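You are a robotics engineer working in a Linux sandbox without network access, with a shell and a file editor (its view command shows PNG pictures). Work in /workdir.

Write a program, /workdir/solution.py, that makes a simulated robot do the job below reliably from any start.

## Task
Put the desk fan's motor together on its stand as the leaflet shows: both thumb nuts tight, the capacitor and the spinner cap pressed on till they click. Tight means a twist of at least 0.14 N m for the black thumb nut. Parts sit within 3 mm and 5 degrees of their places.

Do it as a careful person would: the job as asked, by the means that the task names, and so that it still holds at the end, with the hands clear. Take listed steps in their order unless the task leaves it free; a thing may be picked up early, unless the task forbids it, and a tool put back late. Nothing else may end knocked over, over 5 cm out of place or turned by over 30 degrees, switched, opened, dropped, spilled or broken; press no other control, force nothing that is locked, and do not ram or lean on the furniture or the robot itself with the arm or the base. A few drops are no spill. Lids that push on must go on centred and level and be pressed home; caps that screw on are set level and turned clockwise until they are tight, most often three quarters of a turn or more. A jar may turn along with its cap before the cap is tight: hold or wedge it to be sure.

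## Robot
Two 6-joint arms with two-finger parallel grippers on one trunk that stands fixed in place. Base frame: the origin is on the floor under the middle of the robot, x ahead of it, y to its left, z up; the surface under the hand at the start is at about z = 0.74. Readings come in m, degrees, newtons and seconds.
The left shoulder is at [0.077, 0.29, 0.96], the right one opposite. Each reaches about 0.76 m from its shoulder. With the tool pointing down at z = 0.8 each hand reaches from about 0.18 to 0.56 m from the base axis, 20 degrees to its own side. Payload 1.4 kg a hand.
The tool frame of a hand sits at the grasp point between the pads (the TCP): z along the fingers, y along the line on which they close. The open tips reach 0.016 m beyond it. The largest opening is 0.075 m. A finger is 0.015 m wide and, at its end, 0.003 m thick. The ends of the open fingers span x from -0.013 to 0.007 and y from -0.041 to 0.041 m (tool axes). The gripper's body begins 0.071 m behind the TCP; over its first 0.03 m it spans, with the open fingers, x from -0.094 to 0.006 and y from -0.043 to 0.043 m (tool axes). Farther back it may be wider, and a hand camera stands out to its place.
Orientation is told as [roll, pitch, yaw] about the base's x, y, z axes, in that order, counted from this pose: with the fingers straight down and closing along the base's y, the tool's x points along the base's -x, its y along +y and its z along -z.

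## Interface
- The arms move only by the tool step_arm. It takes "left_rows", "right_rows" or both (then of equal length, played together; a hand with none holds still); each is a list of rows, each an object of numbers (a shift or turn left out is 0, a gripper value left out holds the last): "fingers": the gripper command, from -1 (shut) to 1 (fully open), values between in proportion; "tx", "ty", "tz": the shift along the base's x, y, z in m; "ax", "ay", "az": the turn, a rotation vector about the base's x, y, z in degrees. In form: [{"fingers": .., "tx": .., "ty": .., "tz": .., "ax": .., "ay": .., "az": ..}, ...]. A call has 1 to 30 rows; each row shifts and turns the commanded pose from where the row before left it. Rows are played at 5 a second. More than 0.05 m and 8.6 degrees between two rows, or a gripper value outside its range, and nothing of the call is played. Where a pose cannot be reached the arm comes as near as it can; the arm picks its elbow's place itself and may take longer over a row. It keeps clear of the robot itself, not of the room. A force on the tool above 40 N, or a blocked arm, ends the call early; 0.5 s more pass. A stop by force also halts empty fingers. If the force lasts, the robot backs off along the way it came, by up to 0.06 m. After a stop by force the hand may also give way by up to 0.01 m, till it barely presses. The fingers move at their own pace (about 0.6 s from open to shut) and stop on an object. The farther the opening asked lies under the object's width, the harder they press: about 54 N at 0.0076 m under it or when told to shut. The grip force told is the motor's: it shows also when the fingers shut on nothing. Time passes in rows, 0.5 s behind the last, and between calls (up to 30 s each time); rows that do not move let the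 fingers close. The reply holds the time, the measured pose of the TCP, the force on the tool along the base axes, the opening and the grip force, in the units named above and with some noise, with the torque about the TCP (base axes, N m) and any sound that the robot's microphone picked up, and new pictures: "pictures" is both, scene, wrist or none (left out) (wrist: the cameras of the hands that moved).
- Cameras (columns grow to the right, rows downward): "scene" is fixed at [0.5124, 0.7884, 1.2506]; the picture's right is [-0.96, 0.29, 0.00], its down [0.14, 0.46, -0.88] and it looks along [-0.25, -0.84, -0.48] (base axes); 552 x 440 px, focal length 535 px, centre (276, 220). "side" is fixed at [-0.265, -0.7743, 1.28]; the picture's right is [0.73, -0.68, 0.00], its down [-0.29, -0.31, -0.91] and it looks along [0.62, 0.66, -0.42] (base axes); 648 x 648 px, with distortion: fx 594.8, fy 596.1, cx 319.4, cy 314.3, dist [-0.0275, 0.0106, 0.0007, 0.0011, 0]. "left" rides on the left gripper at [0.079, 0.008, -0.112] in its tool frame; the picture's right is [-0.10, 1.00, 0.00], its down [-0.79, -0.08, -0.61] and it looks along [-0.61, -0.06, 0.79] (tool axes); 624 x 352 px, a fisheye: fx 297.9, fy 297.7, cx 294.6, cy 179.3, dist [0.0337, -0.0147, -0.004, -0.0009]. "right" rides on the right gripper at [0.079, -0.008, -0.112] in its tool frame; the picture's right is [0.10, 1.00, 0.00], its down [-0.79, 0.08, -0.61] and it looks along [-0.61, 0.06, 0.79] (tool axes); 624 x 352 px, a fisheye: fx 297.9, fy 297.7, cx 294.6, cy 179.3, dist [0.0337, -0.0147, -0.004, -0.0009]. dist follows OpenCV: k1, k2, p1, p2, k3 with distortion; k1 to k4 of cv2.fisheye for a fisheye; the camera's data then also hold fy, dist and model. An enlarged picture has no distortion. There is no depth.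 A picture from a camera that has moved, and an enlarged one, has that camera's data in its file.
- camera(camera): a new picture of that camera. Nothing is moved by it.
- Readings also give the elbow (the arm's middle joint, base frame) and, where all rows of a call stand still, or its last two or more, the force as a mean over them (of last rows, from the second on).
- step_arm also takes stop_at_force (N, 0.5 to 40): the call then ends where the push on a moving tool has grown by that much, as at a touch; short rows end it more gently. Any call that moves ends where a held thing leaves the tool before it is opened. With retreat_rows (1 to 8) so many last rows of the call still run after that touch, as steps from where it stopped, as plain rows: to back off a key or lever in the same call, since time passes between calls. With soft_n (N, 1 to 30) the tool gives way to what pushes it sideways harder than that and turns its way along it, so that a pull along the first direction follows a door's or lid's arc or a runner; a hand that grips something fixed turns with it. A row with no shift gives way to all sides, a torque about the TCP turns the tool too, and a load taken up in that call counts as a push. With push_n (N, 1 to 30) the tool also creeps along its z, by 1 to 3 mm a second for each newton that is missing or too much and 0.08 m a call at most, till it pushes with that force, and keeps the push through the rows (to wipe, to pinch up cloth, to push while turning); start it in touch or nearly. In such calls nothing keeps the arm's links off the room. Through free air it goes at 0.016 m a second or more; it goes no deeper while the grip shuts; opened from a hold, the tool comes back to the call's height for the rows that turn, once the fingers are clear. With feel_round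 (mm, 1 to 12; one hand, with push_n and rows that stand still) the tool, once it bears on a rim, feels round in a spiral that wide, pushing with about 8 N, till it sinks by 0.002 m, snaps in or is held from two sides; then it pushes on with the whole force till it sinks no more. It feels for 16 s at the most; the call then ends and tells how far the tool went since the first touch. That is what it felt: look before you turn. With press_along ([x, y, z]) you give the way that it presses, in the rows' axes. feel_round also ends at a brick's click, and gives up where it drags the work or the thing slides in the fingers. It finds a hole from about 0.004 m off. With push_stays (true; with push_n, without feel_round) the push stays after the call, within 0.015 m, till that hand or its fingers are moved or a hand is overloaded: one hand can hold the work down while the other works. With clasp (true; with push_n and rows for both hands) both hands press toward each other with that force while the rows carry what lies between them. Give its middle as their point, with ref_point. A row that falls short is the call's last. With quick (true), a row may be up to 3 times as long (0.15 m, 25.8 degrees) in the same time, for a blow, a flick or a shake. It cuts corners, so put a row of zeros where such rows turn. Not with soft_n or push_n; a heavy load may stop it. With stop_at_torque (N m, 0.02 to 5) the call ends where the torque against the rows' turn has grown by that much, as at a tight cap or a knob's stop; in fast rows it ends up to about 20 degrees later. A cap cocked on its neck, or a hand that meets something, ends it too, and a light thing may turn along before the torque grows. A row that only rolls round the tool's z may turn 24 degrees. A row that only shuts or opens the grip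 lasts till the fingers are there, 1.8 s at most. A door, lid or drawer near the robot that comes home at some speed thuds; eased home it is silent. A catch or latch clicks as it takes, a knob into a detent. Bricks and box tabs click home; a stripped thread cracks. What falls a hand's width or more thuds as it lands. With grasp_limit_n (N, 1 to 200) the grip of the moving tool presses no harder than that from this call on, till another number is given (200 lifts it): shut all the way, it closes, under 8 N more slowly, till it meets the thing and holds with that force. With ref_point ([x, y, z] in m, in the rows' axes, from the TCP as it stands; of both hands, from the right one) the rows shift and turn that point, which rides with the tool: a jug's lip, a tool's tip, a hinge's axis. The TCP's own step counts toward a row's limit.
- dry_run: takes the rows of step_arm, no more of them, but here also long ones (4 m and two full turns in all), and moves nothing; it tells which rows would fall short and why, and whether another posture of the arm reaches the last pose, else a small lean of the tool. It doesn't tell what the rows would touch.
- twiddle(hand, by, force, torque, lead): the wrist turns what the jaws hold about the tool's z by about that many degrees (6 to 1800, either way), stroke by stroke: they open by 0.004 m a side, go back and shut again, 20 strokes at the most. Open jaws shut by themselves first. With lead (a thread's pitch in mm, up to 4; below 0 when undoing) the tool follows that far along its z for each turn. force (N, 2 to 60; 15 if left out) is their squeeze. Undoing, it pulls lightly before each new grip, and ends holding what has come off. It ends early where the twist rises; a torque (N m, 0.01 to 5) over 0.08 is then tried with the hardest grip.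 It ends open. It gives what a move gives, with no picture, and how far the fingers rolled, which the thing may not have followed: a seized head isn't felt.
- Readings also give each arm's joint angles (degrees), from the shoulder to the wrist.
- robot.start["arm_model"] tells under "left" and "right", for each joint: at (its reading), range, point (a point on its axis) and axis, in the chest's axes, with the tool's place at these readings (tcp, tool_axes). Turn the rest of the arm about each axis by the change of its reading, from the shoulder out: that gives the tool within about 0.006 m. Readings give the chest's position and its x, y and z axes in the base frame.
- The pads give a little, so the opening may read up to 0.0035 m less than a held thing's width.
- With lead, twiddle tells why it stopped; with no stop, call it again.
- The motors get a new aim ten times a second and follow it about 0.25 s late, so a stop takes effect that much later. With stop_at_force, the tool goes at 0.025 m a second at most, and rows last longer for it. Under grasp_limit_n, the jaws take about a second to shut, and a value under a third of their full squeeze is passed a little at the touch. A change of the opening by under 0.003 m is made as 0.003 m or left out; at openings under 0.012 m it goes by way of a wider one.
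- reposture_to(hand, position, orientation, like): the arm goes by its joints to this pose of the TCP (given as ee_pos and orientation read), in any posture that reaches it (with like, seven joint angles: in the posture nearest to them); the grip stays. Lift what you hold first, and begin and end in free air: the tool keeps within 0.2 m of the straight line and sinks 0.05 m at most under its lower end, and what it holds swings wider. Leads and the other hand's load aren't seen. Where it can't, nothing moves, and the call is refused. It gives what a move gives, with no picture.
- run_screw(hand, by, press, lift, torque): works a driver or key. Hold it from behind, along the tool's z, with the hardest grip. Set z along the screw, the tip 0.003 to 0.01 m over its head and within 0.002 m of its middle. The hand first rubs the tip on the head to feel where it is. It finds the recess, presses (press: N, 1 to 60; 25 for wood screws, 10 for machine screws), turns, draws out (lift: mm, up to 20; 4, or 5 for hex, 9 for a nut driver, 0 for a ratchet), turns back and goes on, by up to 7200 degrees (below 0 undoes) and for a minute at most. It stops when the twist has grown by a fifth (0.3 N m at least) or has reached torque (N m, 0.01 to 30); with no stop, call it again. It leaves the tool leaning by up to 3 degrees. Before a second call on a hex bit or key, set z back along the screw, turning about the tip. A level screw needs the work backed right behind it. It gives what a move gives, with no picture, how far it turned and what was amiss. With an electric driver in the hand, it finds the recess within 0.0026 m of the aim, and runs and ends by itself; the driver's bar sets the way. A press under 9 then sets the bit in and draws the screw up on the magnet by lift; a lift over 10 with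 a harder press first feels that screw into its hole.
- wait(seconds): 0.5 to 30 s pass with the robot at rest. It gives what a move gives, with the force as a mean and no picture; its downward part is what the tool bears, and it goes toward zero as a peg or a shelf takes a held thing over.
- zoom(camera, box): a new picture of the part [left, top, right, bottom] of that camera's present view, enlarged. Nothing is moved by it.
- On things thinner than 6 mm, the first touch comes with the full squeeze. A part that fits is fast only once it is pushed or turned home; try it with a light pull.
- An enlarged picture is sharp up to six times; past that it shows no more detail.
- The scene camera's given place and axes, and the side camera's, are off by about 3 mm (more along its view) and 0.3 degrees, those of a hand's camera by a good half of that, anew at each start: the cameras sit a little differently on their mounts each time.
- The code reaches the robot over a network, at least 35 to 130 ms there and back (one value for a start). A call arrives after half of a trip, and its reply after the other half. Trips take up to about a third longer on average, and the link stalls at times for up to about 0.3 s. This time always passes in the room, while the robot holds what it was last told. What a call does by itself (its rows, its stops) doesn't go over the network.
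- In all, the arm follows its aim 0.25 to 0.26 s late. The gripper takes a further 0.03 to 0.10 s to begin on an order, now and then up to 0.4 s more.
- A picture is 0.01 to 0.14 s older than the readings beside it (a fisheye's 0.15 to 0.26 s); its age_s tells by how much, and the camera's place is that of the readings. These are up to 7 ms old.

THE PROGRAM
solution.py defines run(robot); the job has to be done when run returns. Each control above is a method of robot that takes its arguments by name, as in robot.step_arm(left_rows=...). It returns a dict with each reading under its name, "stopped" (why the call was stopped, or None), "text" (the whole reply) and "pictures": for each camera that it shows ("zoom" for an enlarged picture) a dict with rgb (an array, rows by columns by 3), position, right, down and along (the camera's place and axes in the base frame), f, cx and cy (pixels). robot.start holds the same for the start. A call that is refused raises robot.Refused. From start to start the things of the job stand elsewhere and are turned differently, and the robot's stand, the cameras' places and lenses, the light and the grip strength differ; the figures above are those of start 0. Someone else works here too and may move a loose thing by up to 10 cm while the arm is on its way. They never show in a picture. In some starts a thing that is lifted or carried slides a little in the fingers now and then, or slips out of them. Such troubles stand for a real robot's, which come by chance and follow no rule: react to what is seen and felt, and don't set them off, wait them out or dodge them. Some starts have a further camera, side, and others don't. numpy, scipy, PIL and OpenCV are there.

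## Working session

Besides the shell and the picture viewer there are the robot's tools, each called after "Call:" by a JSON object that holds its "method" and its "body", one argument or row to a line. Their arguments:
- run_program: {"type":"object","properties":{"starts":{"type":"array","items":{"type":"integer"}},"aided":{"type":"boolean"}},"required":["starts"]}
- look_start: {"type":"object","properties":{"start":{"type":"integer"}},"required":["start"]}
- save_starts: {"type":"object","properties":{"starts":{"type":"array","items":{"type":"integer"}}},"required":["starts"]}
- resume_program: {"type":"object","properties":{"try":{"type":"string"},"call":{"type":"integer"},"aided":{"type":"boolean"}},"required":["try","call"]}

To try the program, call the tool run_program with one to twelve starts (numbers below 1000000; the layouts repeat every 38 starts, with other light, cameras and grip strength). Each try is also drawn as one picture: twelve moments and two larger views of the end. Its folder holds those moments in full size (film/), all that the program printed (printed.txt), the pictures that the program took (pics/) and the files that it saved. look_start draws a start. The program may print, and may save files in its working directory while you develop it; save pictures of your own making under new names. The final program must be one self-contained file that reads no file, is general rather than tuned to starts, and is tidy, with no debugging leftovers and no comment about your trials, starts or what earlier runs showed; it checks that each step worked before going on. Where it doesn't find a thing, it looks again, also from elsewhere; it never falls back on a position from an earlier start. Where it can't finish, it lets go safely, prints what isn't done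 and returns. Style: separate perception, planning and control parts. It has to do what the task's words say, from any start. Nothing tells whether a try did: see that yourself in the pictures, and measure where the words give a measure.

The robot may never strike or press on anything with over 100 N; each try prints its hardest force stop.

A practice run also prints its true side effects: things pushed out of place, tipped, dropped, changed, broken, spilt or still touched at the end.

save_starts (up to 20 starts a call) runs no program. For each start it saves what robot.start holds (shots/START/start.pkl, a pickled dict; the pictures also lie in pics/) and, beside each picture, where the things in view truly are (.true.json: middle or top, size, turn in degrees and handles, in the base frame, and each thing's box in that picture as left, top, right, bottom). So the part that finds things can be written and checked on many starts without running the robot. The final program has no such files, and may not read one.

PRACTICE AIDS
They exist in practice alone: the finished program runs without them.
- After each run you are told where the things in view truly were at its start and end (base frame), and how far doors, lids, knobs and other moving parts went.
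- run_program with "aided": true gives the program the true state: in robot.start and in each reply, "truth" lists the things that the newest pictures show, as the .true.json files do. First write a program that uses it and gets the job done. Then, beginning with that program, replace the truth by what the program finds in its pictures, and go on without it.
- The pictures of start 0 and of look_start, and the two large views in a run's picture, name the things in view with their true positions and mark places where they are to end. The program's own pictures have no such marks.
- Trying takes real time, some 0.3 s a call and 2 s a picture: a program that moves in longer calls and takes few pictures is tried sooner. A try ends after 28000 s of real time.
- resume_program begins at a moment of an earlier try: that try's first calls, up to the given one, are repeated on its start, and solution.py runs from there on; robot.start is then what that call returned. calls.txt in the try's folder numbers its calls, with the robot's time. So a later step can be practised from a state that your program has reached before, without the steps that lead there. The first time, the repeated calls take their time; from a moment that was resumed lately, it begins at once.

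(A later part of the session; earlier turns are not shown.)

```bash
cd /workdir && cat src/60_arm.py src/65_seat.py
```

```text
# ======================================================================================
# Control
# ======================================================================================

STIFFNESS = np.array([80.0, 80.0, 80.0, 10.0, 10.0, 10.0])
STICKING = np.radians([0.19, 0.6, 0.33, 0.15, 0.26, 0.2])
HAIR, SCATTER = np.radians(0.06), np.radians(0.2)
LONGEST_ROW, WIDEST_TURN = 0.045, np.radians(7.8)


class Blocked(Setback):
    """An arm could not go where it was sent."""


class Arm:
    """Moves one arm. Its joints are springs (N m a radian) that stick, so the aim is kept ahead of each
    joint by what it sticks and by what it gives under the load. The aim itself cannot be read: it is
    reckoned from the rows and put right by how far the joints miss their goals in free air."""

    def __init__(self, robot, hand, planner):
        self.robot, self.hand, self.planner = robot, hand, planner
        self.aim, self.aim_doubt = hand.q.copy(), np.full(6, SCATTER ** 2)
        self.sticking = STICKING.copy()
        self.opening, self.gripping = WIDEST, False
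        self.heard, self.moment = "", np.zeros(3)

    def take(self, reply, passed=()):
        """Takes in the readings of a reply; passed are the postures on the way there."""
        hand = self.hand
        q = hand.chain.solve(read_pose(reply, hand.side))
        for motion in np.diff([hand.q, *passed, q], axis=0):
            hand.model.follow(motion)
        hand.q, hand.gap, self.moment = q, reply[hand.side + "_finger_gap"], np.array(reply[hand.side + "_moment"])
        self.heard += "".join(line for line in reply["text"].splitlines() if line.startswith("heard"))
        return reply

    def lose_aim(self):
        self.aim, self.aim_doubt = self.hand.q.copy(), np.full(6, np.radians(1) ** 2)

    def step(self, rows, passed=(), **options):
        return self.take(self.robot.step_arm(**{self.hand.side + "_rows": rows}, **options), passed)

    def _send(self, aims, passed=(), opening=None, quick=False):
        """Takes the aim through these postures, one a row."""
        poses, rows = self.hand.chain.forward(np.vstack([self.aim, *aims])), []
        for twist in map(twist_between, poses, poses[1:]):
            size = max(np.linalg.norm(twist[:3]) / 0.049, np.linalg.norm(twist[3:]) / np.radians(8.5))
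            count = 1 + int(size / (3 if quick else 1))
            values = np.r_[twist[:3], np.degrees(twist[3:])] / count
            rows += [dict(zip(("tx", "ty", "tz", "ax", "ay", "az"), values.tolist())) for _ in range(count)]
        rows.append({})
        if opening is not None:
            self.opening, rows[0]["fingers"] = opening, 2 * opening / WIDEST - 1
        for first in range(0, len(rows), 30):
            reply = self.step(rows[first:first + 30], passed[first:first + 30][:-2], **({"quick": True} if quick else {}))
            if reply["stopped"] or "out of reach" in reply["text"]:
                self.lose_aim()
                raise Blocked("the arm was stopped")
        self.aim = aims[-1].copy()

    def _give(self, q, push=0.0):
        """How far the joints give when the tool bears its load and pushes: by a force, or so many newtons down."""
        load = self.hand.load
        T, points, axes = self.hand.chain.frames(q)
        point = carry(T @ load.local, load.shape.centre * UP) if load else carry(T, (0, 0, 0.016))
        force = (load.kind.weight if load else 0) * UP + (push if np.ndim(push) else -push * UP)
        return np.cross(axes, point - points) @ force / STIFFNESS

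    def play(self, postures, opening=None, push=None, quick=False):
        """Goes through the postures, one a row; with a push (N, downward), it may be in touch."""
        hand = self.hand
        at, way, aims = hand.q, np.zeros(6), []
        for q in postures:
            moves = np.abs(q - at) > HAIR
            way, at = np.where(moves, np.sign(q - at), way), np.where(moves, q, at)
            aims.append(q + way * self.sticking + self._give(q, 0 if push is None else push))
            aims[-1][0] += abs(way[0]) * (way[0] * hand.model.BACKLASH - hand.model.trail)
        goal = aims[-1] - way * self.sticking - self._give(postures[-1])
        self._send(aims, postures if len(postures) > 4 else (), opening, quick)
        if push is None:
            miss = goal - hand.q
            gain = np.maximum(self.aim_doubt / (self.aim_doubt + SCATTER ** 2), 1 - 2 * SCATTER / (np.abs(miss) + 1e-9))
            self.aim -= gain * miss
            self.aim_doubt = self.aim_doubt * (1 - np.abs(way) * gain) + (SCATTER / 5) ** 2
            self.sticking = np.clip(self.sticking + 0.05 * way * np.clip(miss, -SCATTER, SCATTER), 0.7 * STICKING, 1.4 * STICKING)

    def postures(self, poses):
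        postures = self.hand.model.solve(np.asarray(poses))
        if np.any(self.hand.chain.slack(postures) < 0):
            raise Blocked("out of reach")
        return postures

    def glide(self, T, step=10 * MM, **options):
        """Goes along the straight line to a pose of the tool."""
        start = self.hand.pose
        twist = twist_between(start, T)
        count = 1 + int(max(np.linalg.norm(twist[:3]) / step, np.linalg.norm(twist[3:]) / np.radians(4)))
        self.play(self.postures([nudged(start, twist * k / count) for k in range(1, count + 1)]), **options)

    def settle(self, T, tolerance, point=(0, 0, 0.01)):
        """Corrects until the point (in the tool's frame) is where the pose T would have it; ever less strictly."""
        stuck = 0
        for leniency in np.arange(1, 3.3, 0.3):
            start = carry(self.hand.pose, point)
            miss = np.linalg.norm((start - carry(T, point)) * (1, 1, 0.7))
            if miss < leniency * tolerance:
                return
            self.glide(T)
            stuck += miss > 2.5 * MM and np.linalg.norm(carry(self.hand.pose, point) - start) < 0.25 * miss
            if stuck > 1:
                break
        raise Blocked("something is in the way")

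    def travel(self, T, opening=None):
        """Goes to a pose of the tool on a way that is clear of everything."""
        hand = self.hand
        route = self.planner.route(hand, self.postures(T), max(hand.gap, opening or 0))
        if not route:
            raise Blocked("no clear way")
        path, room = route
        poses = hand.chain.forward(path)
        twists = np.array(list(map(twist_between, poses, poses[1:])))
        pace = np.clip(0.2 + room[1:] / (1.5 * TRAVEL_MARGIN), 0.25, 1)
        rows = np.maximum(np.linalg.norm(twists[:, :3], axis=1) / LONGEST_ROW,
                          np.linalg.norm(twists[:, 3:], axis=1) / WIDEST_TURN) / pace
        clock = np.r_[0, np.cumsum(rows + 1e-6)]
        ticks = np.linspace(0, max(clock[-1] - 0.3, 0), 1 + int(np.ceil(clock[-1])))[1:].tolist() + [clock[-1]]
        self.play(np.array([np.interp(ticks, clock, joint) for joint in path.T]).T, opening)

    def rise(self, least=APPROACH):
        """Goes straight up till the hand and its load are clear of everything."""
        T = self.planner.above(self.hand, least)
        for _ in range(3):
            self.glide(T, 15 * MM)
            if self.hand.pose[2, 3] > T[2, 3] - 5 * MM:
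                break

    def haul(self, T):
        """Slides what the hand grips over the table to the tool's pose T, pulling the harder the more it stays behind."""
        start, force = self.hand.pose, np.zeros(3)
        twist = twist_between(start, T)
        count = 1 + int(max(np.linalg.norm(twist[:3]) / (20 * MM), np.linalg.norm(twist[3:]) / np.radians(15)))
        for share in [*np.arange(1, count + 1) / count, 1]:
            goal = nudged(start, share * twist)
            self.glide(goal, push=force)
            force += (goal - self.hand.pose)[:3, 3] * (1, 1, 0) / (10 * MM)
            if np.linalg.norm(force) > 14:
                raise Blocked("it does not slide")

    def press(self, q, newtons):
        """Pushes straight down from the posture q, by 3 N more with each row."""
        aim = q + self._give(q, newtons)
        count = 1 + int(np.abs(aim - self.aim).max() / np.abs(self._give(q, 3) - self._give(q)).max())
        self._send(np.linspace(self.aim, aim, count + 1)[1:])

    def relax(self):
        """Takes the aim back to where the arm is, so that it neither bears nor presses."""
        self._send(np.linspace(self.aim, self.hand.q, 2 + int(np.abs(self.aim - self.hand.q).max() / 0.04))[1:])

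    def open(self, opening):
        self.opening, self.gripping = opening, False
        self.step([{"fingers": 2 * opening / WIDEST - 1}])

    def shut(self, newtons):
        self.gripping = True
        self.step([{"fingers": -1.0}], grasp_limit_n=newtons)


class Crew:
    """The two arms, of which one works while the other keeps out of the way."""

    def __init__(self, robot, planner):
        self.planner, self.parked = planner, set()
        self.arms = [Arm(robot, hand, planner) for hand in planner.world.hands]

    def arm_of(self, hand):
        return next((arm for arm in self.arms if arm.hand is hand), None)

    def park(self, arm):
        if arm not in self.parked:
            side = np.sign(arm.hand.base[1])
            arm.travel(pose((0.27, 0.44 * side, 0.97), tool_rotation(20 * side)))
            self.parked.add(arm)

    def use(self, hand):
        """The arm of this hand, with the other one out of its way."""
        for arm in self.arms:
            if arm.hand is not hand:
                self.park(arm)
        self.parked.discard(self.arm_of(hand))
        return self.arm_of(hand)

    def gaze(self, point, distance, sights, shunned=(), facing=None):
        """Turns a hand's camera to the point from another side than the sights so far, to which it adds the new one.

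        Gives that hand, or None."""
        for hand in self.planner.hands_for(point):
            T = self.planner.view(hand, point, distance, [*sights, *shunned], facing)
            if T is not None:
                self.use(hand).travel(T)
                sights.append(unit(point - (hand.pose @ hand.mount)[:3, 3]))
                return hand
        return None
class Seating:
    """Brings the part in a hand down to its seat on the stand, or to so far short of it."""

    def __init__(self, arm, eyes, placed, short, guide):
        """placed is the part's pose on the stand; the guide is the part, if any, onto which it goes first."""
        self.arm, self.eyes, self.placed, self.short, self.guide = arm, eyes, placed, short, guide
        self.world, self.stand, self.hand, self.thing = eyes.world, eyes.world.stand, arm.hand, arm.hand.load
        self.mouth = self.thing.kind.mouth

    def goal(self, height):
        """The tool's pose with the part at this height over its seat."""
        T = raised(self.placed, height)
        if self.guide:
            origin, axis = self.guide.local[:3, 3], self.guide.local[:3, 2]
            level = carry(self.guide.local, self.guide.shape.hull)[:, 2].max()
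            aside = (origin + axis * (level - origin[2]) / axis[2]) * (1, 1, 0)
            T = shifted(T, aside * np.clip(2 * height / self.mouth - 0.5, 0, 1))
        return self.stand.pose @ T @ inverse(self.thing.local)

    def height(self):
        return (carry(inverse(self.stand.pose), self.thing.centre) - carry(self.placed, self.thing.kind.middle))[2]

    def look(self):
        self.eyes.watch_load(self.hand)
        self.eyes.watch_stand(self.hand)
        if self.guide:
            self.world.loosen(self.guide, doubt_of(0.3 * MM, 0.7, 3))
            self.eyes.measure(self.hand, self.guide)

    def stir(self, widest, rocking):
        """Rubs the part lightly round on what it has met, in a spiral, and rocks it by so many degrees."""
        height, steps = self.height() - 0.5 * MM, np.arange(27)
        T, pivot = self.goal(height), carry(self.stand.pose @ raised(self.placed, height), self.thing.kind.middle)
        spiral = np.linspace(0.2, 1, 27) * widest * np.exp(1j * (0.8 * steps + self.eyes.random.uniform(0, 7)))
        cone = np.radians(rocking) * np.minimum(np.minimum(steps + 1, 26 - steps) / 3, 1) * np.exp(0.55j * steps)
        poses = [shifted(turned_about(T, pivot, turn((b.real, b.imag, 0))), (a.real, a.imag, 0)) for a, b in zip(spiral, cone)]
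        self.arm.play(self.arm.postures([*poses, raised(T, -1.5 * MM)]), push=0.9)

    def sink(self):
        """Lowers the part as far as it is to go; tells whether it got there."""
        while self.height() > self.short + 2 * MM:
            before = self.height()
            step = (4 if before > self.mouth - 4 * MM else 14) * MM
            target = max(min(before - step, self.mouth - 2.5 * MM), self.short - MM)
            self.arm.glide(self.goal(target), 6 * MM, push=1.0)
            if self.height() > max(target + 0.25 * (before - target - 5 * MM), self.short) + 2 * MM:
                before = self.height()
                self.stir(*((4.4 * MM, 0) if before > self.mouth - 4 * MM else (1.5 * MM, 4)))
                if self.height() > max(before - 1.5 * MM, self.short + 2 * MM):
                    return False
        return True

    def enter(self, attempt):
        """Goes in from just over the mouth; tells whether the part is home."""
        self.arm.glide(self.goal(self.mouth + 3 * MM), 6 * MM)
        self.arm.settle(self.goal(self.mouth + 3 * MM), 1.0 * MM, self.thing.local[:3, 3])
        return self.sink()

    def run(self):
        """Tells whether the part has gone on."""
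        self.arm.travel(self.goal(self.mouth + 14 * MM))
        for attempt in range(8):
            if attempt % 2 == 0 or self.hand.gap < self.hand.width - 5 * MM:
                self.look()
            if self.enter(attempt):
                return True
            self.arm.glide(self.goal(self.mouth + 8 * MM), 6 * MM, push=0.0)
        return False


class Snapping(Seating):
    """Sets a part on and presses it till it clicks."""

    def press(self):
        q = self.arm.postures(self.goal(self.height()))
        self.arm.heard = ""
        for newtons in (6, 11, 15, 19, 23, 27, 32):
            self.arm.press(q, newtons)
            if "snap" in self.arm.heard or "click" in self.arm.heard:
                return True
        self.arm.relax()
        return False

    def enter(self, attempt):
        return super().enter(attempt) and self.press()


class Clipping(Snapping):
    """Tips the capacitor into its clip, one corner first, draws it against two walls and sets it upright there."""

    DOWN = ((10, 2, 2, 1, 1), (8, 2, 2, 1, 1), (6, 2, 2, 1, 1))
    UPRIGHT = ((6.5, 0, 0, 1, 1), (6.5, -2, -2, 1, 1), (6, -2, -2, 1, 1), (6, -2, -2, 1, 0.6), (6, -2, -2, 1, 0.3),
               (6, -2, -1.5, 1, 0), (5, -2, -1, 0.7, 0), (5, -2, -1, 0.4, 0), (4, -2, -1, 0.2, 0), (4, -1.5, -1, 0, 0))

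    def tipped(self, corner, steps):
        """The tool's poses for steps of height, x and y (mm) and the shares of the leans toward x and y."""
        (sx, sy), axes, poses = corner, self.stand.pose[:3, :3], []
        for height, x, y, lean_x, lean_y in steps:
            foot = carry(self.stand.pose, self.placed[:3, 3] + height * MM * UP)
            lean = turn(axes @ np.radians([5 * sy * lean_y, -10 * sx * lean_x, 0]))
            poses.append(shifted(turned_about(self.goal(height * MM), foot, lean), axes @ (sx * x, sy * y, 0) * MM))
        return np.array(poses)

    def corners(self):
        """The corners of the clip into which the hand has room to tip the capacitor; the best first."""
        planner, costs = self.arm.planner, {}
        for corner in itertools.product((1, -1), repeat=2):
            poses = self.tipped(corner, self.DOWN + self.UPRIGHT)
            room = gaps(poses, bare_hand(self.hand.gap), planner.obstacles(), 5 * MM).min()
            costs[corner] = planner.strain(self.hand, poses).max() / 10 - room / MM
        return [corner for corner in sorted(costs, key=costs.get) if costs[corner] < 0]

    def enter(self, attempt):
        arm, corners = self.arm, self.corners()
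        if not corners:
            return super().enter(attempt)
        corner = corners[attempt % len(corners)]
        over = self.tipped(corner, [(13, 2, 2, 1, 1)])[0]
        arm.glide(over, 4 * MM)
        arm.settle(over, 1.2 * MM, self.thing.local[:3, 3])
        arm.play(arm.postures(self.tipped(corner, self.DOWN)), push=0.8)
        pull = self.stand.pose[:3, :3] @ (-1.2 * corner[0], -1.0 * corner[1], -1.5)
        arm.play(arm.postures(self.tipped(corner, self.UPRIGHT)), push=pull)
        arm.glide(self.goal(2 * MM), 3 * MM, push=2.5)
        return self.height() < (5.5 + 0.4 * attempt) * MM and self.press()


class Screwing:
    """Runs a thumb nut down its stud with light strokes, and then tightens it with a firm grip."""

    OPENING, PITCH, START = 28 * MM, 0.8 * MM, 5 * MM
    SLIP, ENOUGH, TIGHT = 0.085, 0.19, 0.24

    def __init__(self, arm, eyes, nut, seat, first, degrees):
        """A stroke begins at the tool's pose first, on the stand, and turns by these degrees."""
        self.arm, self.eyes, self.nut, self.seat, self.first, self.degrees = arm, eyes, nut, seat, first, degrees
        self.world, self.hand = eyes.world, arm.hand

    def height(self):
        return (self.nut.local - self.seat)[2, 3]

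    def arc(self, step):
        """The tool's poses along a stroke, about so many degrees apart."""
        rotations = turns(UP, -np.radians(np.linspace(0, self.degrees, 1 + round(self.degrees / step))))
        return self.world.stand.pose @ raised(turned_about(self.first, self.seat[:3, 3], rotations), self.height())

    def look(self):
        self.eyes.watch_stand(self.hand)
        self.world.loosen(self.nut, doubt_of((0.1 * MM, 0.1 * MM, 0.7 * MM), 0.5))
        return self.eyes.measure(self.hand, self.nut)

    def grip(self, newtons):
        self.arm.shut(newtons)
        if not NUT.widths[0] - 5 * MM < self.hand.gap < NUT.widths[0] + 3 * MM:
            raise Setback("the fingers have missed the nut")

    def go_back(self, arc):
        self.arm.open(self.OPENING)
        self.arm.play(self.arm.postures(arc[-2::-1]), quick=True)

    def run_down(self, depth):
        """Turns the nut by so much of its thread, or till it is down and the fingers slip on it, which it tells."""
        advance = self.PITCH * self.degrees / 360
        for _ in range(int(np.ceil(depth / advance))):
            self.grip(15)
            self.arm.play(self.arm.postures(self.arc(12)[1:]), push=0.7, quick=True)
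            slipping = self.arm.moment[2] > self.SLIP
            self.nut.local = raised(self.nut.local, -np.clip(self.height(), 0, advance))
            self.go_back(self.arc(15))
            if slipping:
                return True
        return False

    def tighten(self):
        """Turns by small steps till the nut bears the torque; gives the greatest one that it has borne."""
        arm, most = self.arm, 0.0
        for stroke in range(5):
            self.grip(200)
            arc = self.arc(6)
            for k in range(1, len(arc) - stroke % 3):
                arm.glide(arc[k], push=0.3)
                wound_up = STIFFNESS[5] * (abs(arm.aim[5] - self.hand.q[5]) - 2 * STICKING[5])
                most = max(most, min(arm.moment[2], wound_up))
                if most >= self.TIGHT:
                    break
            arm.relax()
            if most >= (self.TIGHT if stroke < 2 else self.ENOUGH):
                break
            self.go_back(arc[:k + 1])
        arm.open(self.OPENING)
        return most

    def run(self):
        """Tells whether the nut is tight."""
        arm = self.arm
        arm.travel(raised(self.arc(15)[0], APPROACH), self.OPENING)
        self.look()
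        arm.glide(self.arc(15)[0], 6 * MM)
        for _ in range(8):
            arm.settle(self.arc(15)[0], 1.0 * MM)
            depth = self.height()
            if (self.run_down(min(depth, 1.6 * MM)) or depth < 1.6 * MM) and self.tighten() >= self.ENOUGH:
                return True
            self.look()
        return False
```

```bash
cd /workdir && cat src/70_job.py
```

```text
# ======================================================================================
# The job
# ======================================================================================

class Search:
    """Finds things with the hand cameras and makes out how they lie."""

    def __init__(self, crew, eyes):
        self.crew, self.eyes, self.world = crew, eyes, eyes.world

    def everywhere(self, first):
        """Points all over the workplace, the nearest to the first one first."""
        xs, ys = (np.linspace(low + 0.07, high - 0.07, count) for (low, high), count in zip(self.world.workplace.T, (2, 5)))
        return sorted((np.array((x, y, TABLE)) for x in xs for y in ys), key=lambda point: np.linalg.norm(point - first))

    def sweep(self, things, points, distance):
        """Looks for the missing ones of these things toward each point, and from nearer wherever one may be."""
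        queue, tried, sights = [(None, point) for point in points], [], []
        while queue and any(thing.missing for thing in things):
            sought, point = queue.pop(0)
            if sought is None or sought.missing:
                del sights[:-1]
                hand = self.crew.gaze(point, 0.75 * distance if sought else distance, sights)
                for thing, hint in self.eyes.scan(hand, things) if hand else []:
                    if len(tried) < 3 * len(things) and all(np.linalg.norm(hint - other) > 0.03 for other in tried):
                        tried.append(hint)
                        queue.insert(len(tried) + 1, (thing, hint))

    def survey(self):
        """Finds the stand, the boards and all the parts."""
        world = self.world
        for hand in world.hands:
            self.eyes.scan(hand, world.landmarks)
        self.sweep(world.landmarks, self.everywhere(world.workplace.mean(0).tolist() + [TABLE]), 0.36)
        if any(thing.missing for thing in world.landmarks):
            raise Setback("the stand or a board is not to be found")
        world.mark_out()
        for part in world.parts:
            part.missing = True
        for board in world.boards[::-1]:
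            parts = [part for part in world.parts if (part.kind.widths[0] > 30 * MM) == (board.kind is LARGE_BOARD)]
            self.sweep(parts, [board.centre + (x, 0, 0) for x in (0.06, -0.06)], 0.3)
        self.sweep(world.parts, self.everywhere(world.boards[0].centre), 0.28)
        missing = [part.kind.name for part in world.parts if part.missing]
        if missing:
            raise Setback("not to be found: " + ", ".join(missing))
        rotor, = world.of_kind(ROTOR)
        if tilt_of(rotor.pose) < 10:
            world.fixtures.append((SOCKET, pose((*rotor.pose[:2, 3], BOARD_TOP))))
        world.keep_out = []

    def find(self, thing):
        """Looks for a missing thing, first where it was last."""
        last = np.r_[thing.centre[:2], TABLE]
        self.sweep([thing], [last, last] + self.everywhere(last), 0.28)
        if thing.missing:
            raise Setback(f"the {thing.kind.name} is not to be found")

    def inspect(self, thing):
        """Looks at a part from near by, till a view bears out the one before and its top is told from its foot."""
        sights, top_known = [], thing.kind is not CAPACITOR
        for _ in range(6):
            if thing.missing:
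                self.find(thing)
            axis = thing.pose[:3, 2]
            hand = self.crew.gaze(thing.centre, 0.2, sights, *(([axis, -axis], None) if top_known else ([], axis)))
            if hand is None:
                break
            agreed, picture = self.eyes.review(hand, thing)
            if thing.kind is CAPACITOR:
                top_known = not thing.missing and (self.eyes.read_label(picture, thing) or (agreed and top_known))
            self.eyes.scan(hand, [thing])
            if agreed and top_known:
                return self.world.rest_flat(thing)
        raise Setback(f"the {thing.kind.name} cannot be made out")

    def confirm(self, hand, thing):
        """Measures a part on the stand, from where the hand is or else from elsewhere; tells whether it showed."""
        sights = []
        while hand:
            self.eyes.watch_stand(hand)
            if self.eyes.measure(hand, thing):
                return True
            hand = len(sights) < 2 and self.crew.gaze(thing.centre, 0.2, sights)
        return False


class Step:
    """A step of the leaflet: the part, how it goes on, how far short of its seat it is brought, and its guide."""

    def __init__(self, kind, way=Seating, short=0, guide=None, seat=0):
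        self.kind, self.way, self.short, self.guide, self.seat = kind, way, short * MM, guide, kind.seats[seat]


STEPS = (Step(BUSH), Step(STATOR), Step(ROTOR), Step(COLLAR, short=6, guide=ROTOR), Step(SHELL, guide=ROTOR),
         Step(NUT, short=5), Step(NUT, short=5, seat=1), Step(CAPACITOR, Clipping), Step(BLADE, guide=ROTOR),
         Step(CAP, Snapping, short=4, guide=BLADE))


class Job:
    def __init__(self, robot):
        self.world = World(robot.start)
        self.eyes, self.planner = Eyes(robot, self.world), Planner(self.world)
        self.crew = Crew(robot, self.planner)
        self.search = Search(self.crew, self.eyes)
        self.troubles, self.trouble = (Setback, robot.Refused, np.linalg.LinAlgError), None
        for hand in self.world.hands:
            self.eyes.calibrate(self.eyes.adopt(hand, robot.start["pictures"][hand.side]))

    # ---- handling

    def take(self, hand, thing, grasp, newtons):
        """Closes the fingers on a thing, after a last look from just over it."""
        arm, hold = self.crew.use(hand), inverse(thing.pose) @ grasp.pose
        arm.travel(drawn_out(grasp.pose, APPROACH), grasp.opening)
        for _ in range(3):
            before = thing.pose @ hold
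            if self.eyes.measure(hand, thing) is False:
                thing.missing = thing is self.world.stand
                raise Setback(f"the {thing.kind.name} is not where it was")
            self.world.rest_flat(thing)
            change = twist_between(before, thing.pose @ hold)
            if np.linalg.norm(change[:3]) < 4 * MM and np.linalg.norm(change[3:]) < np.radians(3):
                break
            arm.glide(drawn_out(thing.pose @ hold, APPROACH))
        arm.glide(drawn_out(thing.pose @ hold, 0.6 * APPROACH))
        thing.tried.append(thing.pose @ hold)
        arm.glide(thing.pose @ hold, 6 * MM, push=0.0)
        arm.settle(thing.pose @ hold, 0.8 * MM)
        arm.shut(newtons)
        if not grasp.width - 5 * MM < hand.gap < grasp.width + 5 * MM:
            raise Setback(f"the fingers have missed the {thing.kind.name}")
        pad, across = carry(hand.pose, PAD), hand.pose[:3, 1]
        T = turned_about(thing.pose, pad, swing(thing.pose[:3, :3] @ hold[:3, 1], across))
        T = shifted(T, across * ((pad - carry(T, thing.kind.middle * UP)) @ across))
        self.world.place(thing, hand, T, doubt_of((1.0 * MM, 0.5 * MM, 0.8 * MM), (1.5, 2.5), 1.5, hand.pose[:3, :3]))
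        hand.load, hand.width, thing.tried = thing, grasp.width, []
        return arm

    def let_go(self, arm, opening):
        """Opens the fingers on a load that is borne by something else."""
        thing = arm.hand.load
        arm.relax()
        T = thing.pose
        arm.open(opening)
        arm.hand.load = None
        if thing is self.world.stand:
            self.world.place_flat(thing, T, 2 * MM, 1.5)
        else:
            self.world.place(thing, ROOM, T, doubt_of(2 * MM, 5))

    def put_down(self, arm, *ways):
        """Sets the part in the hand down on a free spot, in the first of these ways that is in reach."""
        hand, thing = arm.hand, arm.hand.load
        for how, drop in itertools.product((*ways, "as it is"), (0.0, 2 * MM, 4 * MM)):
            goal = self.planner.set_down(hand, thing, how, drop)
            release = goal and self.planner.release(hand, hand.width, goal)
            if release:
                break
        else:
            raise Setback(f"there is no place for the {thing.kind.name}")
        self.crew.use(hand).travel(raised(release.pose, APPROACH))
        self.eyes.scan(hand)
        arm.glide(raised(release.pose, 6 * MM), 6 * MM)
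        arm.glide(raised(release.pose, -MM), 3 * MM, push=0.7)
        self.let_go(arm, release.opening)
        arm.rise()
        if how == "on its foot":
            thing.local = turned_about(thing.pose, thing.centre, swing(thing.pose[:3, 2], UP))

    def fetch(self, thing, step):
        """Takes a part up in such a way that it can go on, if need be after setting it down anew; gives the arm."""
        purposes = ["seat", "on its foot", "seat at a slant", "on its side", "as it is"]
        for _ in range(5):
            move = self.planner.next_move(thing, step.seat, step.short, purposes)
            if move is None:
                break
            hand, grasp, purpose = move
            arm = self.take(hand, thing, grasp, 50)
            arm.rise()
            if purpose != "as it is":
                self.eyes.watch_load(hand)
            if purpose in LEANS:
                return arm
            self.put_down(arm, purpose, "on its foot")
            self.search.inspect(thing)
            if purpose == "on its foot":
                purposes[1:3] = "seat at a slant", "on its foot"
        raise Setback(f"there is no way to grip the {thing.kind.name}")

    def insert(self, arm, step):
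        """Puts the part in the hand on, lets go and looks whether it sits."""
        world, hand, thing = self.world, arm.hand, arm.hand.load
        release = self.planner.release(hand, hand.width, self.planner.seat(thing, step.seat, 54, step.short))
        if release is None:
            raise Unsure(f"the {thing.kind.name} cannot go on as it is held")
        placed = raised(inverse(world.stand.pose) @ release.place, -step.short)
        guide = step.guide and world.of_kind(step.guide)[0]
        if not step.way(self.crew.use(hand), self.eyes, placed, step.short, guide).run():
            raise Unsure(f"the {thing.kind.name} does not go on")
        self.let_go(arm, release.opening)
        rest = raised(placed, Screwing.START * (thing.kind is NUT))
        world.place(thing, world.stand, world.stand.pose @ rest, doubt_of((0.7 * MM, 0.7 * MM, 1.5 * MM), 1.5))
        arm.rise()
        if not (self.search.confirm(hand, thing) and world.sits(thing, step.seat)):
            raise Setback(f"the {thing.kind.name} does not sit right")

    def screw(self, nut, seat):
        strokes = [(*self.planner.stroke(hand, nut, seat, Screwing.OPENING), hand) for hand in self.world.hands]
        _, first, degrees, hand = min(strokes, key=lambda stroke: stroke[0] + 2 * (self.crew.arm_of(stroke[3]) in self.crew.parked))
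        if first is None:
            raise Setback("the thumb nut is out of reach")
        arm = self.crew.use(hand)
        tight = Screwing(arm, self.eyes, nut, seat, first, degrees).run()
        arm.rise()
        self.world.loosen(nut, doubt_of(0.5 * MM, 0.5))
        if not (tight and self.search.confirm(hand, nut) and (nut.local - seat)[2, 3] < 1.5 * MM):
            raise Setback("the thumb nut is not tight")

    # ---- steps

    def slide_stand(self):
        """Slides the stand to where both hands can work on it, unless it stands there."""
        stand = self.world.stand
        for _ in range(2):
            goal = self.planner.sites()
            plans = [(self.planner.transfer(hand, stand, goal), hand) for hand in self.world.hands if goal]
            plans = [(*plan, hand) for plan, hand in plans if plan]
            if not plans:
                return
            _, grasp, release, hand = min(plans, key=lambda plan: plan[0])
            arm = self.take(hand, stand, grasp, 200)
            try:
                arm.haul(release.pose)
            finally:
                self.let_go(arm, grasp.opening)
            arm.rise()
            self.eyes.watch_stand(hand)

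    def mount(self, thing, step):
        """Does what is left of a step."""
        world, arm = self.world, self.crew.arm_of(thing.parent)
        if arm is None:
            self.search.inspect(thing)
            if world.sits(thing, step.seat):
                world.place(thing, world.stand, thing.pose, doubt_of(0.5 * MM, 1))
            else:
                arm = self.fetch(thing, step)
        if arm:
            self.insert(arm, step)
        if thing.kind is NUT:
            self.screw(thing, step.seat)
        thing.fitted = True

    def recover(self):
        """After a setback: frees the hands, puts down what cannot stay in them and finds the stand if it has moved."""
        for arm in self.crew.arms:
            hand, load = arm.hand, arm.hand.load
            if load and hand.gap < hand.width - 5 * MM:
                hand.load = None
                self.world.place(load, ROOM, raised(load.pose, TABLE - lowest(load.shape, load.pose)), doubt_of(0.03, 20))
                load.missing = True
            if arm.gripping and not hand.load:
                arm.relax()
                arm.open(arm.opening)
            if arm not in self.crew.parked:
                arm.rise(APPROACH / 2)
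            if hand.load and isinstance(self.trouble, Unsure):
                self.put_down(arm, "on its foot", "on its side")
        if self.world.stand.found and self.world.stand.missing:
            self.search.find(self.world.stand)

    def persist(self, tries, action, *arguments):
        """Tells whether the action has worked out within so many tries."""
        for _ in range(tries):
            try:
                if self.trouble:
                    self.recover()
                self.trouble = None
                action(*arguments)
                return True
            except self.troubles as trouble:
                self.trouble = trouble
                print("Setback:", trouble)
        return False

    def withdraw(self):
        for arm in self.crew.arms:
            if arm.hand.load:
                self.put_down(arm, "on its foot", "on its side")
        for arm in self.crew.arms:
            self.crew.park(arm)

    def run(self):
        if self.persist(3, self.search.survey):
            self.persist(3, self.slide_stand)
            for thing, step in zip(self.world.parts, STEPS):
                if not self.persist(10, self.mount, thing, step):
                    break
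        self.persist(3, self.withdraw)
        left = [part.kind.name for part in self.world.parts if not part.fitted]
        print("Not done: " + ", ".join(left) if left else "The motor is put together.")


def run(robot):
    Job(robot).run()
```

```bash
cd /workdir && cat src/40_eyes.py src/25_find.py
```

```text
# ======================================================================================
# Measuring things with the hand cameras
# ======================================================================================

GOOD_FIT = 0.5
GOOD_SIGHTING = 0.27


class Setback(Exception):
    """A step has not worked out and has to be begun anew."""


class Unsure(Setback):
    """The part in the hand has to be put down and taken anew."""


def sober(fit, thing, eye):
    """The information in a fit, less what small faults of the shape and the lens take from it."""
    shape, T = thing.shape, fit.pose
    centre = carry(T, shape.centre)
    distance = np.linalg.norm(centre - eye)
    depth = distance * (0.001 + 0.08 * MM / shape.radius)
    floor = doubt_of((0.1 * MM, 0.1 * MM, depth), 0.06 + np.degrees(0.08 * MM / shape.radius),
                     frame=swing(UP, centre - eye))
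    if thing.kind.fold == 0:
        floor += doubt_of(0, 0, 90, T[:3, :3])
    floor = lever(T[:3, 3] - centre) @ floor @ lever(T[:3, 3] - centre).T
    return np.linalg.solve(np.eye(6) + fit.information @ floor, fit.information)


def reach_of(shape, T, doubt):
    """How far the shape's edges may lie from where they are expected."""
    moves = [lever(corner - T[:3, 3])[:3] for corner in carry(T, shape.hull[::max(1, len(shape.hull) // 12)])]
    return 2.5 * np.sqrt(max(np.linalg.eigvalsh(move @ doubt @ move.T)[-1] for move in moves))


def attitudes(kind):
    """Rotations that stand for the ways in which a loose thing may lie: flat on a level, and leaning on something."""
    def spun(rotation, step):
        return [yawed(a) @ rotation for a in range(0, 180 if kind.two_way or kind.fold else 360, step)]

    def leaning(degrees, count):
        return [about(yawed(a)[0], degrees) for a in np.linspace(0, 360, count, endpoint=False)]

    lying = [way for side in kind.sides for way in spun(side, 15)]
    if kind.fold == 0:
        upright, tilted = [np.eye(3)], leaning(22, 8) + leaning(45, 10) + leaning(68, 12)
        if not kind.two_way:
            upright, tilted = upright + leaning(180, 1), tilted + leaning(115, 12) + leaning(155, 8)
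        return upright + lying, tilted
    upright = [yawed(a) for a in np.arange(0, 360 / kind.fold, 10)]
    if kind.tumbles:
        faces = [about((0, 1, 0), a) for a in (25, -25, 65, 115)]
        faces += [about((1, 0, 0), a) @ face for a in (18, -18) for face in (np.eye(3), kind.sides[0])]
        faces += [about((1, 0, 0), a) @ kind.sides[0] for a in (38, -38)]
        return upright + lying, [way for face in faces for way in spun(face, 15)]
    return upright, [lean @ way for way in upright for lean in leaning(11, 5) if kind.seats]


def mismatch(kind, A, B):
    """How far apart two poses of a kind are, as far as its outline tells: its middle in metres, and degrees."""
    ways = np.concatenate([kind.alike, kind.alike @ kind.flip]) if kind is CAPACITOR else kind.alike
    axes = slice(0, 3) if kind.fold else slice(2, 3)
    cosine = np.einsum("kij,ij->kj", (A @ ways)[:, :3, axes], B[:3, axes]).min(1).max()
    return np.linalg.norm(carry(A, kind.middle) - carry(B, kind.middle)), np.degrees(np.arccos(min(cosine, 1)))


class Eyes:
    def __init__(self, robot, world):
        self.robot, self.world = robot, world
        self.random = np.random.default_rng(0)

    def adopt(self, hand, data):
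        picture = Picture(data)
        picture.hand = hand
        hand.q = hand.chain.solve(picture.pose @ inverse(hand.told_mount))
        self.world.forget_play(hand)
        return self.aligned(picture)

    def aligned(self, picture):
        """Puts the picture's camera where it is now believed to be."""
        picture.pose = picture.hand.pose @ picture.hand.mount
        picture.blockers = [body for hand in self.world.hands for body in hand.bodies()[:1 + (hand is not picture.hand)]]
        return picture

    def wide(self, hand):
        return self.adopt(hand, self.robot.camera(camera=hand.side)["pictures"][hand.side])

    def zoom(self, hand, points, margin):
        """An enlarged picture of these points and the margin (m) around them; None if they are out of view."""
        lens = hand.lens
        lens.pose = hand.pose @ hand.mount
        pixels = lens.project(points)
        margin *= lens.pixels_per_metre(np.mean(points, axis=0))
        low, high = np.maximum(pixels.min(0) - margin, 0), np.minimum(pixels.max(0) + margin, lens.size)
        if np.any(high - low < 8):
            return None
        half = np.minimum(np.maximum((high - low) / 2, 52), lens.size / 2)
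        middle = np.clip((low + high) / 2, half, lens.size - half)
        corners = [int(round(value)) for value in np.r_[middle - half, middle + half]]
        return self.adopt(hand, self.robot.zoom(camera=hand.side, box=corners)["pictures"]["zoom"])

    def close_up(self, hand, thing):
        doubt = self.world.doubt(thing, hand)
        margin = reach_of(thing.shape, thing.pose, doubt) + 3 * MM
        return self.zoom(hand, carry(thing.pose, thing.shape.hull), margin)

    def match(self, picture, thing):
        """The best fit of a thing near where it is expected."""
        self.aligned(picture)
        shape, T, others = thing.shape, thing.pose, self.world.around(thing, thing.pose)
        doubt = self.world.doubt(thing, picture.hand)
        reach = reach_of(shape, T, doubt)
        belief = T, np.linalg.inv(4 * doubt + doubt_of(0.5 * MM, 0.5))
        fits = [fit_edges([picture], shape, T, min(reach + 0.5 * MM, 4 * MM), belief, others)]
        if reach > 4 * MM or (fits[0].score < 0.8 and thing.kind.seats):
            twists = self.random.multivariate_normal(np.zeros(6), doubt, int(np.clip(reach / MM, 12, 30)))
            guesses = [T] + [nudged(T, twist) for twist in twists]
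            starts = slide_outlines(picture, shape, guesses, reach + MM, others, 3, max(0.5 * MM, shape.radius / 100))
            rest = np.clip(shape.radius / 15, 1.2 * MM, 4 * MM)
            fits += [fit_edges([picture], shape, start, rest, belief, others) for start in starts]
        return max(fits, key=lambda fit: fit.score)

    def accept(self, picture, thing, fit):
        self.world.observe(thing, picture.hand, fit.pose, sober(fit, thing, picture.eye))

    def measure(self, hand, thing, picture=None):
        """Looks at a thing where it is expected and takes in what shows.

        Tells whether it was there; None if too little of it can be seen from here."""
        picture = picture or self.close_up(hand, thing)
        others = self.world.around(thing, thing.pose)
        if picture is None or Outline(self.aligned(picture), thing.shape, thing.pose, others).share < 0.12:
            return None
        fit = self.match(picture, thing)
        if fit.score >= GOOD_FIT and fit.share >= 0.12:
            self.accept(picture, thing, fit)
            return True
        return False

    def watch_stand(self, hand):
        """Measures the stand, which may have been nudged."""
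        stand = self.world.stand
        for shift, spin in ((0.3 * MM, 0.15), (5 * MM, 4)):
            self.world.loosen(stand, doubt_of((shift, shift, 0), 0, spin))
            if self.measure(hand, stand) is not False:
                return
        stand.missing = True
        raise Setback("the stand is not where it was")

    def watch_load(self, hand):
        """Measures the part in a hand, which may have slid or turned between the pads."""
        if hand.gap < hand.width - 5 * MM:
            raise Setback("it has slipped out of the fingers")
        for shift, degrees in ((0.6 * MM, 1.5), (4 * MM, 12)):
            doubt = doubt_of((shift, 0.1 * MM, shift), (0.3, degrees), 0.3, hand.pose[:3, :3])
            self.world.loosen(hand.load, doubt, carry(hand.pose, PAD))
            if self.measure(hand, hand.load):
                return
        raise Unsure("it has shifted in the fingers")

    def calibrate(self, picture):
        """Finds the camera's true place on the hand from the open fingers in a wide picture."""
        hand = picture.hand
        picture.blockers = []
        belief = hand.pose, np.linalg.inv(doubt_of(2 * MM, 0.15))
        fit = fit_edges([picture], hand_shape(hand.gap), hand.pose, 5 * MM, belief)
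        if fit.score > GOOD_FIT:
            hand.mount = inverse(fit.pose) @ picture.pose
        return fit

    def identify(self, picture, thing, guess, reach):
        """The best fit of a thing that lies any way up, with its middle within reach of where the guess has it."""
        self.aligned(picture)
        shape, middle, others = thing.shape, thing.kind.middle, self.world.around(thing, guess)
        centre, grain = carry(guess, middle), max(0.5 * MM, shape.radius / 60)
        best, most = Fit(guess), 0.0
        for rotations, give, favour in zip(attitudes(thing.kind), (1.0, 12.0), (1.06, 1.0)):
            guesses = [pose(centre - rotation @ middle, rotation) for rotation in rotations]
            starts = slide_outlines(picture, shape, guesses, reach, others, 5, grain) if guesses else []
            firmness = np.linalg.inv(doubt_of(5 * MM, give if thing.kind.seats else 3.0, 20))
            for T in starts + [guess] * (give == 1.0 or tilt_of(guess) > 3):
                up = min(rotations, key=lambda way: -way[2] @ T[2, :3])[2]
                belief = pose(T[:3, 3], T[:3, :3] @ swing(up, T[2, :3])) if give == 1.0 else T, firmness
                others = self.world.around(thing, T)
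                fit = fit_edges([picture], shape, T, max(2 * MM, shape.radius / 8), belief, others)
                merit = favour * Outline(picture, shape, fit.pose, others, 5000).explained() if fit.score else 0.0
                if merit > most:
                    best, most = fit, merit
        return best

    def take_up(self, picture, thing, fit):
        """Starts the belief of a thing afresh from a fit."""
        if thing.kind.seats:
            self.world.place(thing, ROOM, fit.pose, doubt_of(30 * MM, 20))
        else:
            self.world.place_flat(thing, fit.pose, 0.1, 20)
        self.accept(picture, thing, fit)

    def discover(self, colours, thing):
        """Looks for a missing thing by its colours, and then for its edges; gives the points that remain in doubt."""
        world, kind, wide = self.world, thing.kind, self.aligned(colours.picture)
        known = [(part.shape, part.pose) for part in world.parts if not part.missing and part.parent is not thing]
        evidence = colours.evidence(kind, known + ([(STAND_TOP, world.stand.pose)] if kind.seats else []))
        doubtful = []
        for score, guess in colours.sightings(evidence, kind, world.workplace):
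            if score < GOOD_SIGHTING:
                break
            centre = carry(guess, kind.middle)
            doubtful.append(centre)
            if kind.seats and np.linalg.norm(centre - wide.eye) > 0.42:
                continue
            margin = 14 * MM + 0.6 * kind.shape.radius * bool(kind.sides)
            close = wide if thing in world.boards else self.zoom(wide.hand, carry(guess, kind.shape.hull), margin)
            fit = self.identify(close, thing, guess, 8 * MM + kind.shape.radius / 8) if close else Fit(guess)
            height = lowest(kind.shape, fit.pose) - TABLE
            if (fit.score > GOOD_FIT + 0.05 and fit.share > 0.5 and (not kind.seats or -15 * MM < height < 30 * MM)
                    and colours.bears_out(evidence, kind, fit.pose)):
                self.take_up(close, thing, fit)
                return []
        return doubtful

    def scan(self, hand, wanted=()):
        """Takes a wide picture, in which it measures the landmarks and looks for the wanted things.

        Gives each thing that is still missing with the points at which it may be."""
        picture = self.wide(hand)
        for landmark in self.world.landmarks:
            if not landmark.missing:
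                self.measure(hand, landmark, picture)
        wanted = sorted((thing for thing in wanted if thing.missing), key=lambda t: (t is not self.world.stand, -t.shape.radius))
        colours = Colours(self.aligned(picture)) if wanted else None
        return [(thing, point) for thing in wanted for point in self.discover(colours, thing)]

    def review(self, hand, thing):
        """Makes out afresh how a part lies. Tells whether that bears out what was believed, and gives the picture."""
        picture = self.zoom(hand, [thing.centre], 1.15 * thing.shape.radius + 10 * MM)
        fit = self.identify(picture, thing, thing.pose, 8 * MM) if picture else Fit(thing.pose)
        if fit.score < GOOD_FIT or fit.share < 0.3:
            thing.missing = True
            return False, picture
        distance, degrees = mismatch(thing.kind, fit.pose, thing.pose)
        self.world.loosen(thing, doubt_of(1 * MM, 2))
        if distance < 12 * MM and degrees < 8:
            near = self.match(picture, thing)
            if near.score > fit.score - 0.08:
                self.accept(picture, thing, near)
                return True, picture
        self.take_up(picture, thing, fit)
        return False, picture

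    def read_label(self, picture, capacitor):
        """Takes the capacitor's printed face for its top; tells whether that face or the one opposite was in view."""
        top, bottom = (lettering(self.aligned(picture), capacitor.pose @ way) for way in (np.eye(4), CAPACITOR.flip))
        if (top is not None and top < 0.09) or (bottom is not None and bottom > 0.09):
            capacitor.local = capacitor.local @ CAPACITOR.flip
        return top is not None or bottom is not None
# Colours: log(R / G), log(B / G) and the log of G against the table's; first the means, then the spreads.
PALETTE = {
    "wood": (0.16, -0.29, -0.08, 0.05, 0.05, 0.17), "dark wood": (0.30, -0.31, -0.60, 0.05, 0.07, 0.22),
    "pale blue": (-0.17, 0.11, -0.12, 0.04, 0.04, 0.22), "blue": (-0.35, 0.18, -0.38, 0.07, 0.05, 0.20),
    "teal": (-0.82, -0.04, -0.15, 0.20, 0.06, 0.30), "yellow": (0.13, -1.00, -0.10, 0.07, 0.28, 0.30),
    "bronze": (0.42, -0.72, -0.70, 0.12, 0.20, 0.45), "red": (0.85, -0.02, -1.10, 0.25, 0.08, 0.40),
    "rust": (0.82, -0.20, -0.90, 0.10, 0.05, 0.25), "black": (0.00, 0.02, -1.20, 0.08, 0.12, 0.40),
    "grey": (0.01, -0.01, -0.38, 0.06, 0.08, 0.18), "white": (0.04, -0.07, 0.02, 0.04, 0.06, 0.24)}
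GROUNDS = ("wood", "dark wood", "pale blue", "blue")


def colours_in(rgb):
    """For each colour of the palette: how likely each pixel is to have it."""
    red, green, blue = cv2.split(np.log(cv2.GaussianBlur(rgb.astype(np.float32), (0, 0), 0.7) + 8))
    wooden = (np.abs(red - green - 0.15) < 0.1) & (np.abs(blue - green + 0.3) < 0.12)
    light = np.percentile(green[wooden] if wooden.mean() > 0.01 else green, 85)
    features = np.dstack([red - green, blue - green, green - light])
    odds = {name: (1 + np.sum(((features - np.float32(row[:3])) / np.float32(row[3:])) ** 2, 2) / 8) ** -5.5
            / float(np.prod(row[3:])) for name, row in PALETTE.items()}
    total = sum(odds.values()) + 0.05
    return {name: value / total for name, value in odds.items()}


def silhouette(size, shape, flatten):
    """A mask of the shape; flatten takes its points to pixels."""
    mask = np.zeros(size[::-1], np.uint8)
    for solid in shape.solids:
        corners = np.clip(flatten(solid.corners), -2000, 2000)
        cv2.fillConvexPoly(mask, cv2.convexHull(np.round(corners * 8).astype(np.int32)), 1, shift=3)
    return mask


def contrast_weights(mask, width):
    """Weights that give the mean in the mask less the mean in a band round it."""
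    band = cv2.dilate(mask, cv2.getStructuringElement(cv2.MORPH_ELLIPSE, (2 * width + 1,) * 2)) - mask
    return np.float32(mask / max(mask.sum(), 1) - band / max(band.sum(), 1))


class Colours:
    """What the colours of a wide picture say."""

    def __init__(self, picture):
        self.picture, self.shares = picture, colours_in(picture.rgb)
        grid = np.stack(np.meshgrid(*[np.arange(2, count, 4) for count in picture.size]), -1)
        hands = picture.hidden(picture.at_height(grid.reshape(-1, 2), TABLE))
        self.hands = cv2.resize(np.float32(hands.reshape(grid.shape[:2])), picture.size) > 0.2

    def mask(self, shape, T):
        return silhouette(self.picture.size, shape, lambda points: self.picture.project(carry(T, points)))

    def evidence(self, kind, others=()):
        """For each pixel: 1 for the kind's colours, 0 for the ground and a little for all else."""
        unsure = 0.15 if kind.seats else 0.45
        own = sum(self.shares[name] for name in kind.colours)
        ground = sum(self.shares[name] for name in GROUNDS if name not in kind.colours)
        taken = self.hands | np.any([self.mask(*body) for body in others], axis=0)
        return np.float32(np.where(taken, unsure, own + unsure * (1 - own - ground)))

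    def agreement(self, evidence, shape, T):
        """Up to 1: how well the evidence fills the shape's silhouette and stops at it."""
        return float(np.sum(evidence * contrast_weights(self.mask(shape, T), 4)))

    def bears_out(self, evidence, kind, T):
        """Whether the colours at a fit are those of the kind. The stator is told from the shell by its windings."""
        mask = self.mask(kind.shape, T)
        wound = np.sum(self.shares["bronze"] * mask) > 0.08 * mask.sum()
        return self.agreement(evidence, kind.shape, T) > 0.19 and kind is not (SHELL if wound else STATOR)

    def sightings(self, evidence, kind, region, count=3):
        """Upright poses in the region (its lowest and highest x and y) at which the kind may be; the best first."""
        shape = kind.shape
        span = np.linalg.norm(shape.corners[:, :2], axis=1)
        foot = BOARD_TOP if kind.seats else TABLE
        cell = max(1.5 * MM, span.max() / 20)
        half, yaws = int(span.max() / cell) + 4, np.arange(0, 360 / kind.fold, 6) if kind.fold else [0]
        grid = np.stack(np.meshgrid(*[np.arange(low - half * cell, high + half * cell, cell) for low, high in region.T]), -1)
        level = foot + shape.corners[span > 0.8 * span.max(), 2].mean()
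        pixels = self.picture.project(np.c_[grid.reshape(-1, 2), np.full(grid.size // 2, level)])
        seen = cv2.remap(evidence, np.float32(pixels.reshape(grid.shape)), None, cv2.INTER_LINEAR,
                         borderValue=float(evidence[self.hands].mean()))
        masks = [silhouette((2 * half + 1,) * 2, shape, lambda points: (points @ yawed(yaw).T)[:, :2] / cell + half)
                 for yaw in yaws]
        scores = np.array([cv2.matchTemplate(seen, contrast_weights(mask, 3), cv2.TM_CCORR) for mask in masks])
        best, found = scores.max(0), []
        best[best < cv2.dilate(best, np.ones((3, 3), np.uint8))] = -1
        best[[0, -1]] = best[:, [0, -1]] = -1
        for _ in range(count):
            v, u = np.unravel_index(best.argmax(), best.shape)
            found.append((float(best[v, u]), pose((*grid[v + half, u + half], foot), yawed(yaws[scores[:, v, u].argmax()]))))
            cv2.circle(best, (int(u), int(v)), half, -1.0, -1)
        return found


def lettering(picture, T):
    """How much of the capacitor's top face is dark with print; None if that face doesn't show well."""
    points = carry(T, np.array(list(itertools.product(np.arange(-4, 4.1, 0.5), np.arange(-14, 14.1, 0.25), [25]))) * MM)
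    pixels = picture.project(points)
    shown = picture.contains(pixels) & ~picture.hidden(points)
    if T[:3, 2] @ unit(picture.eye - points.mean(0)) < 0.3 or shown.mean() < 0.5:
        return None
    u, v = np.round(pixels[shown]).astype(int).T
    red = picture.rgb[v, u, 0]
    return float(np.mean(red < 0.72 * np.percentile(red, 75)))
```

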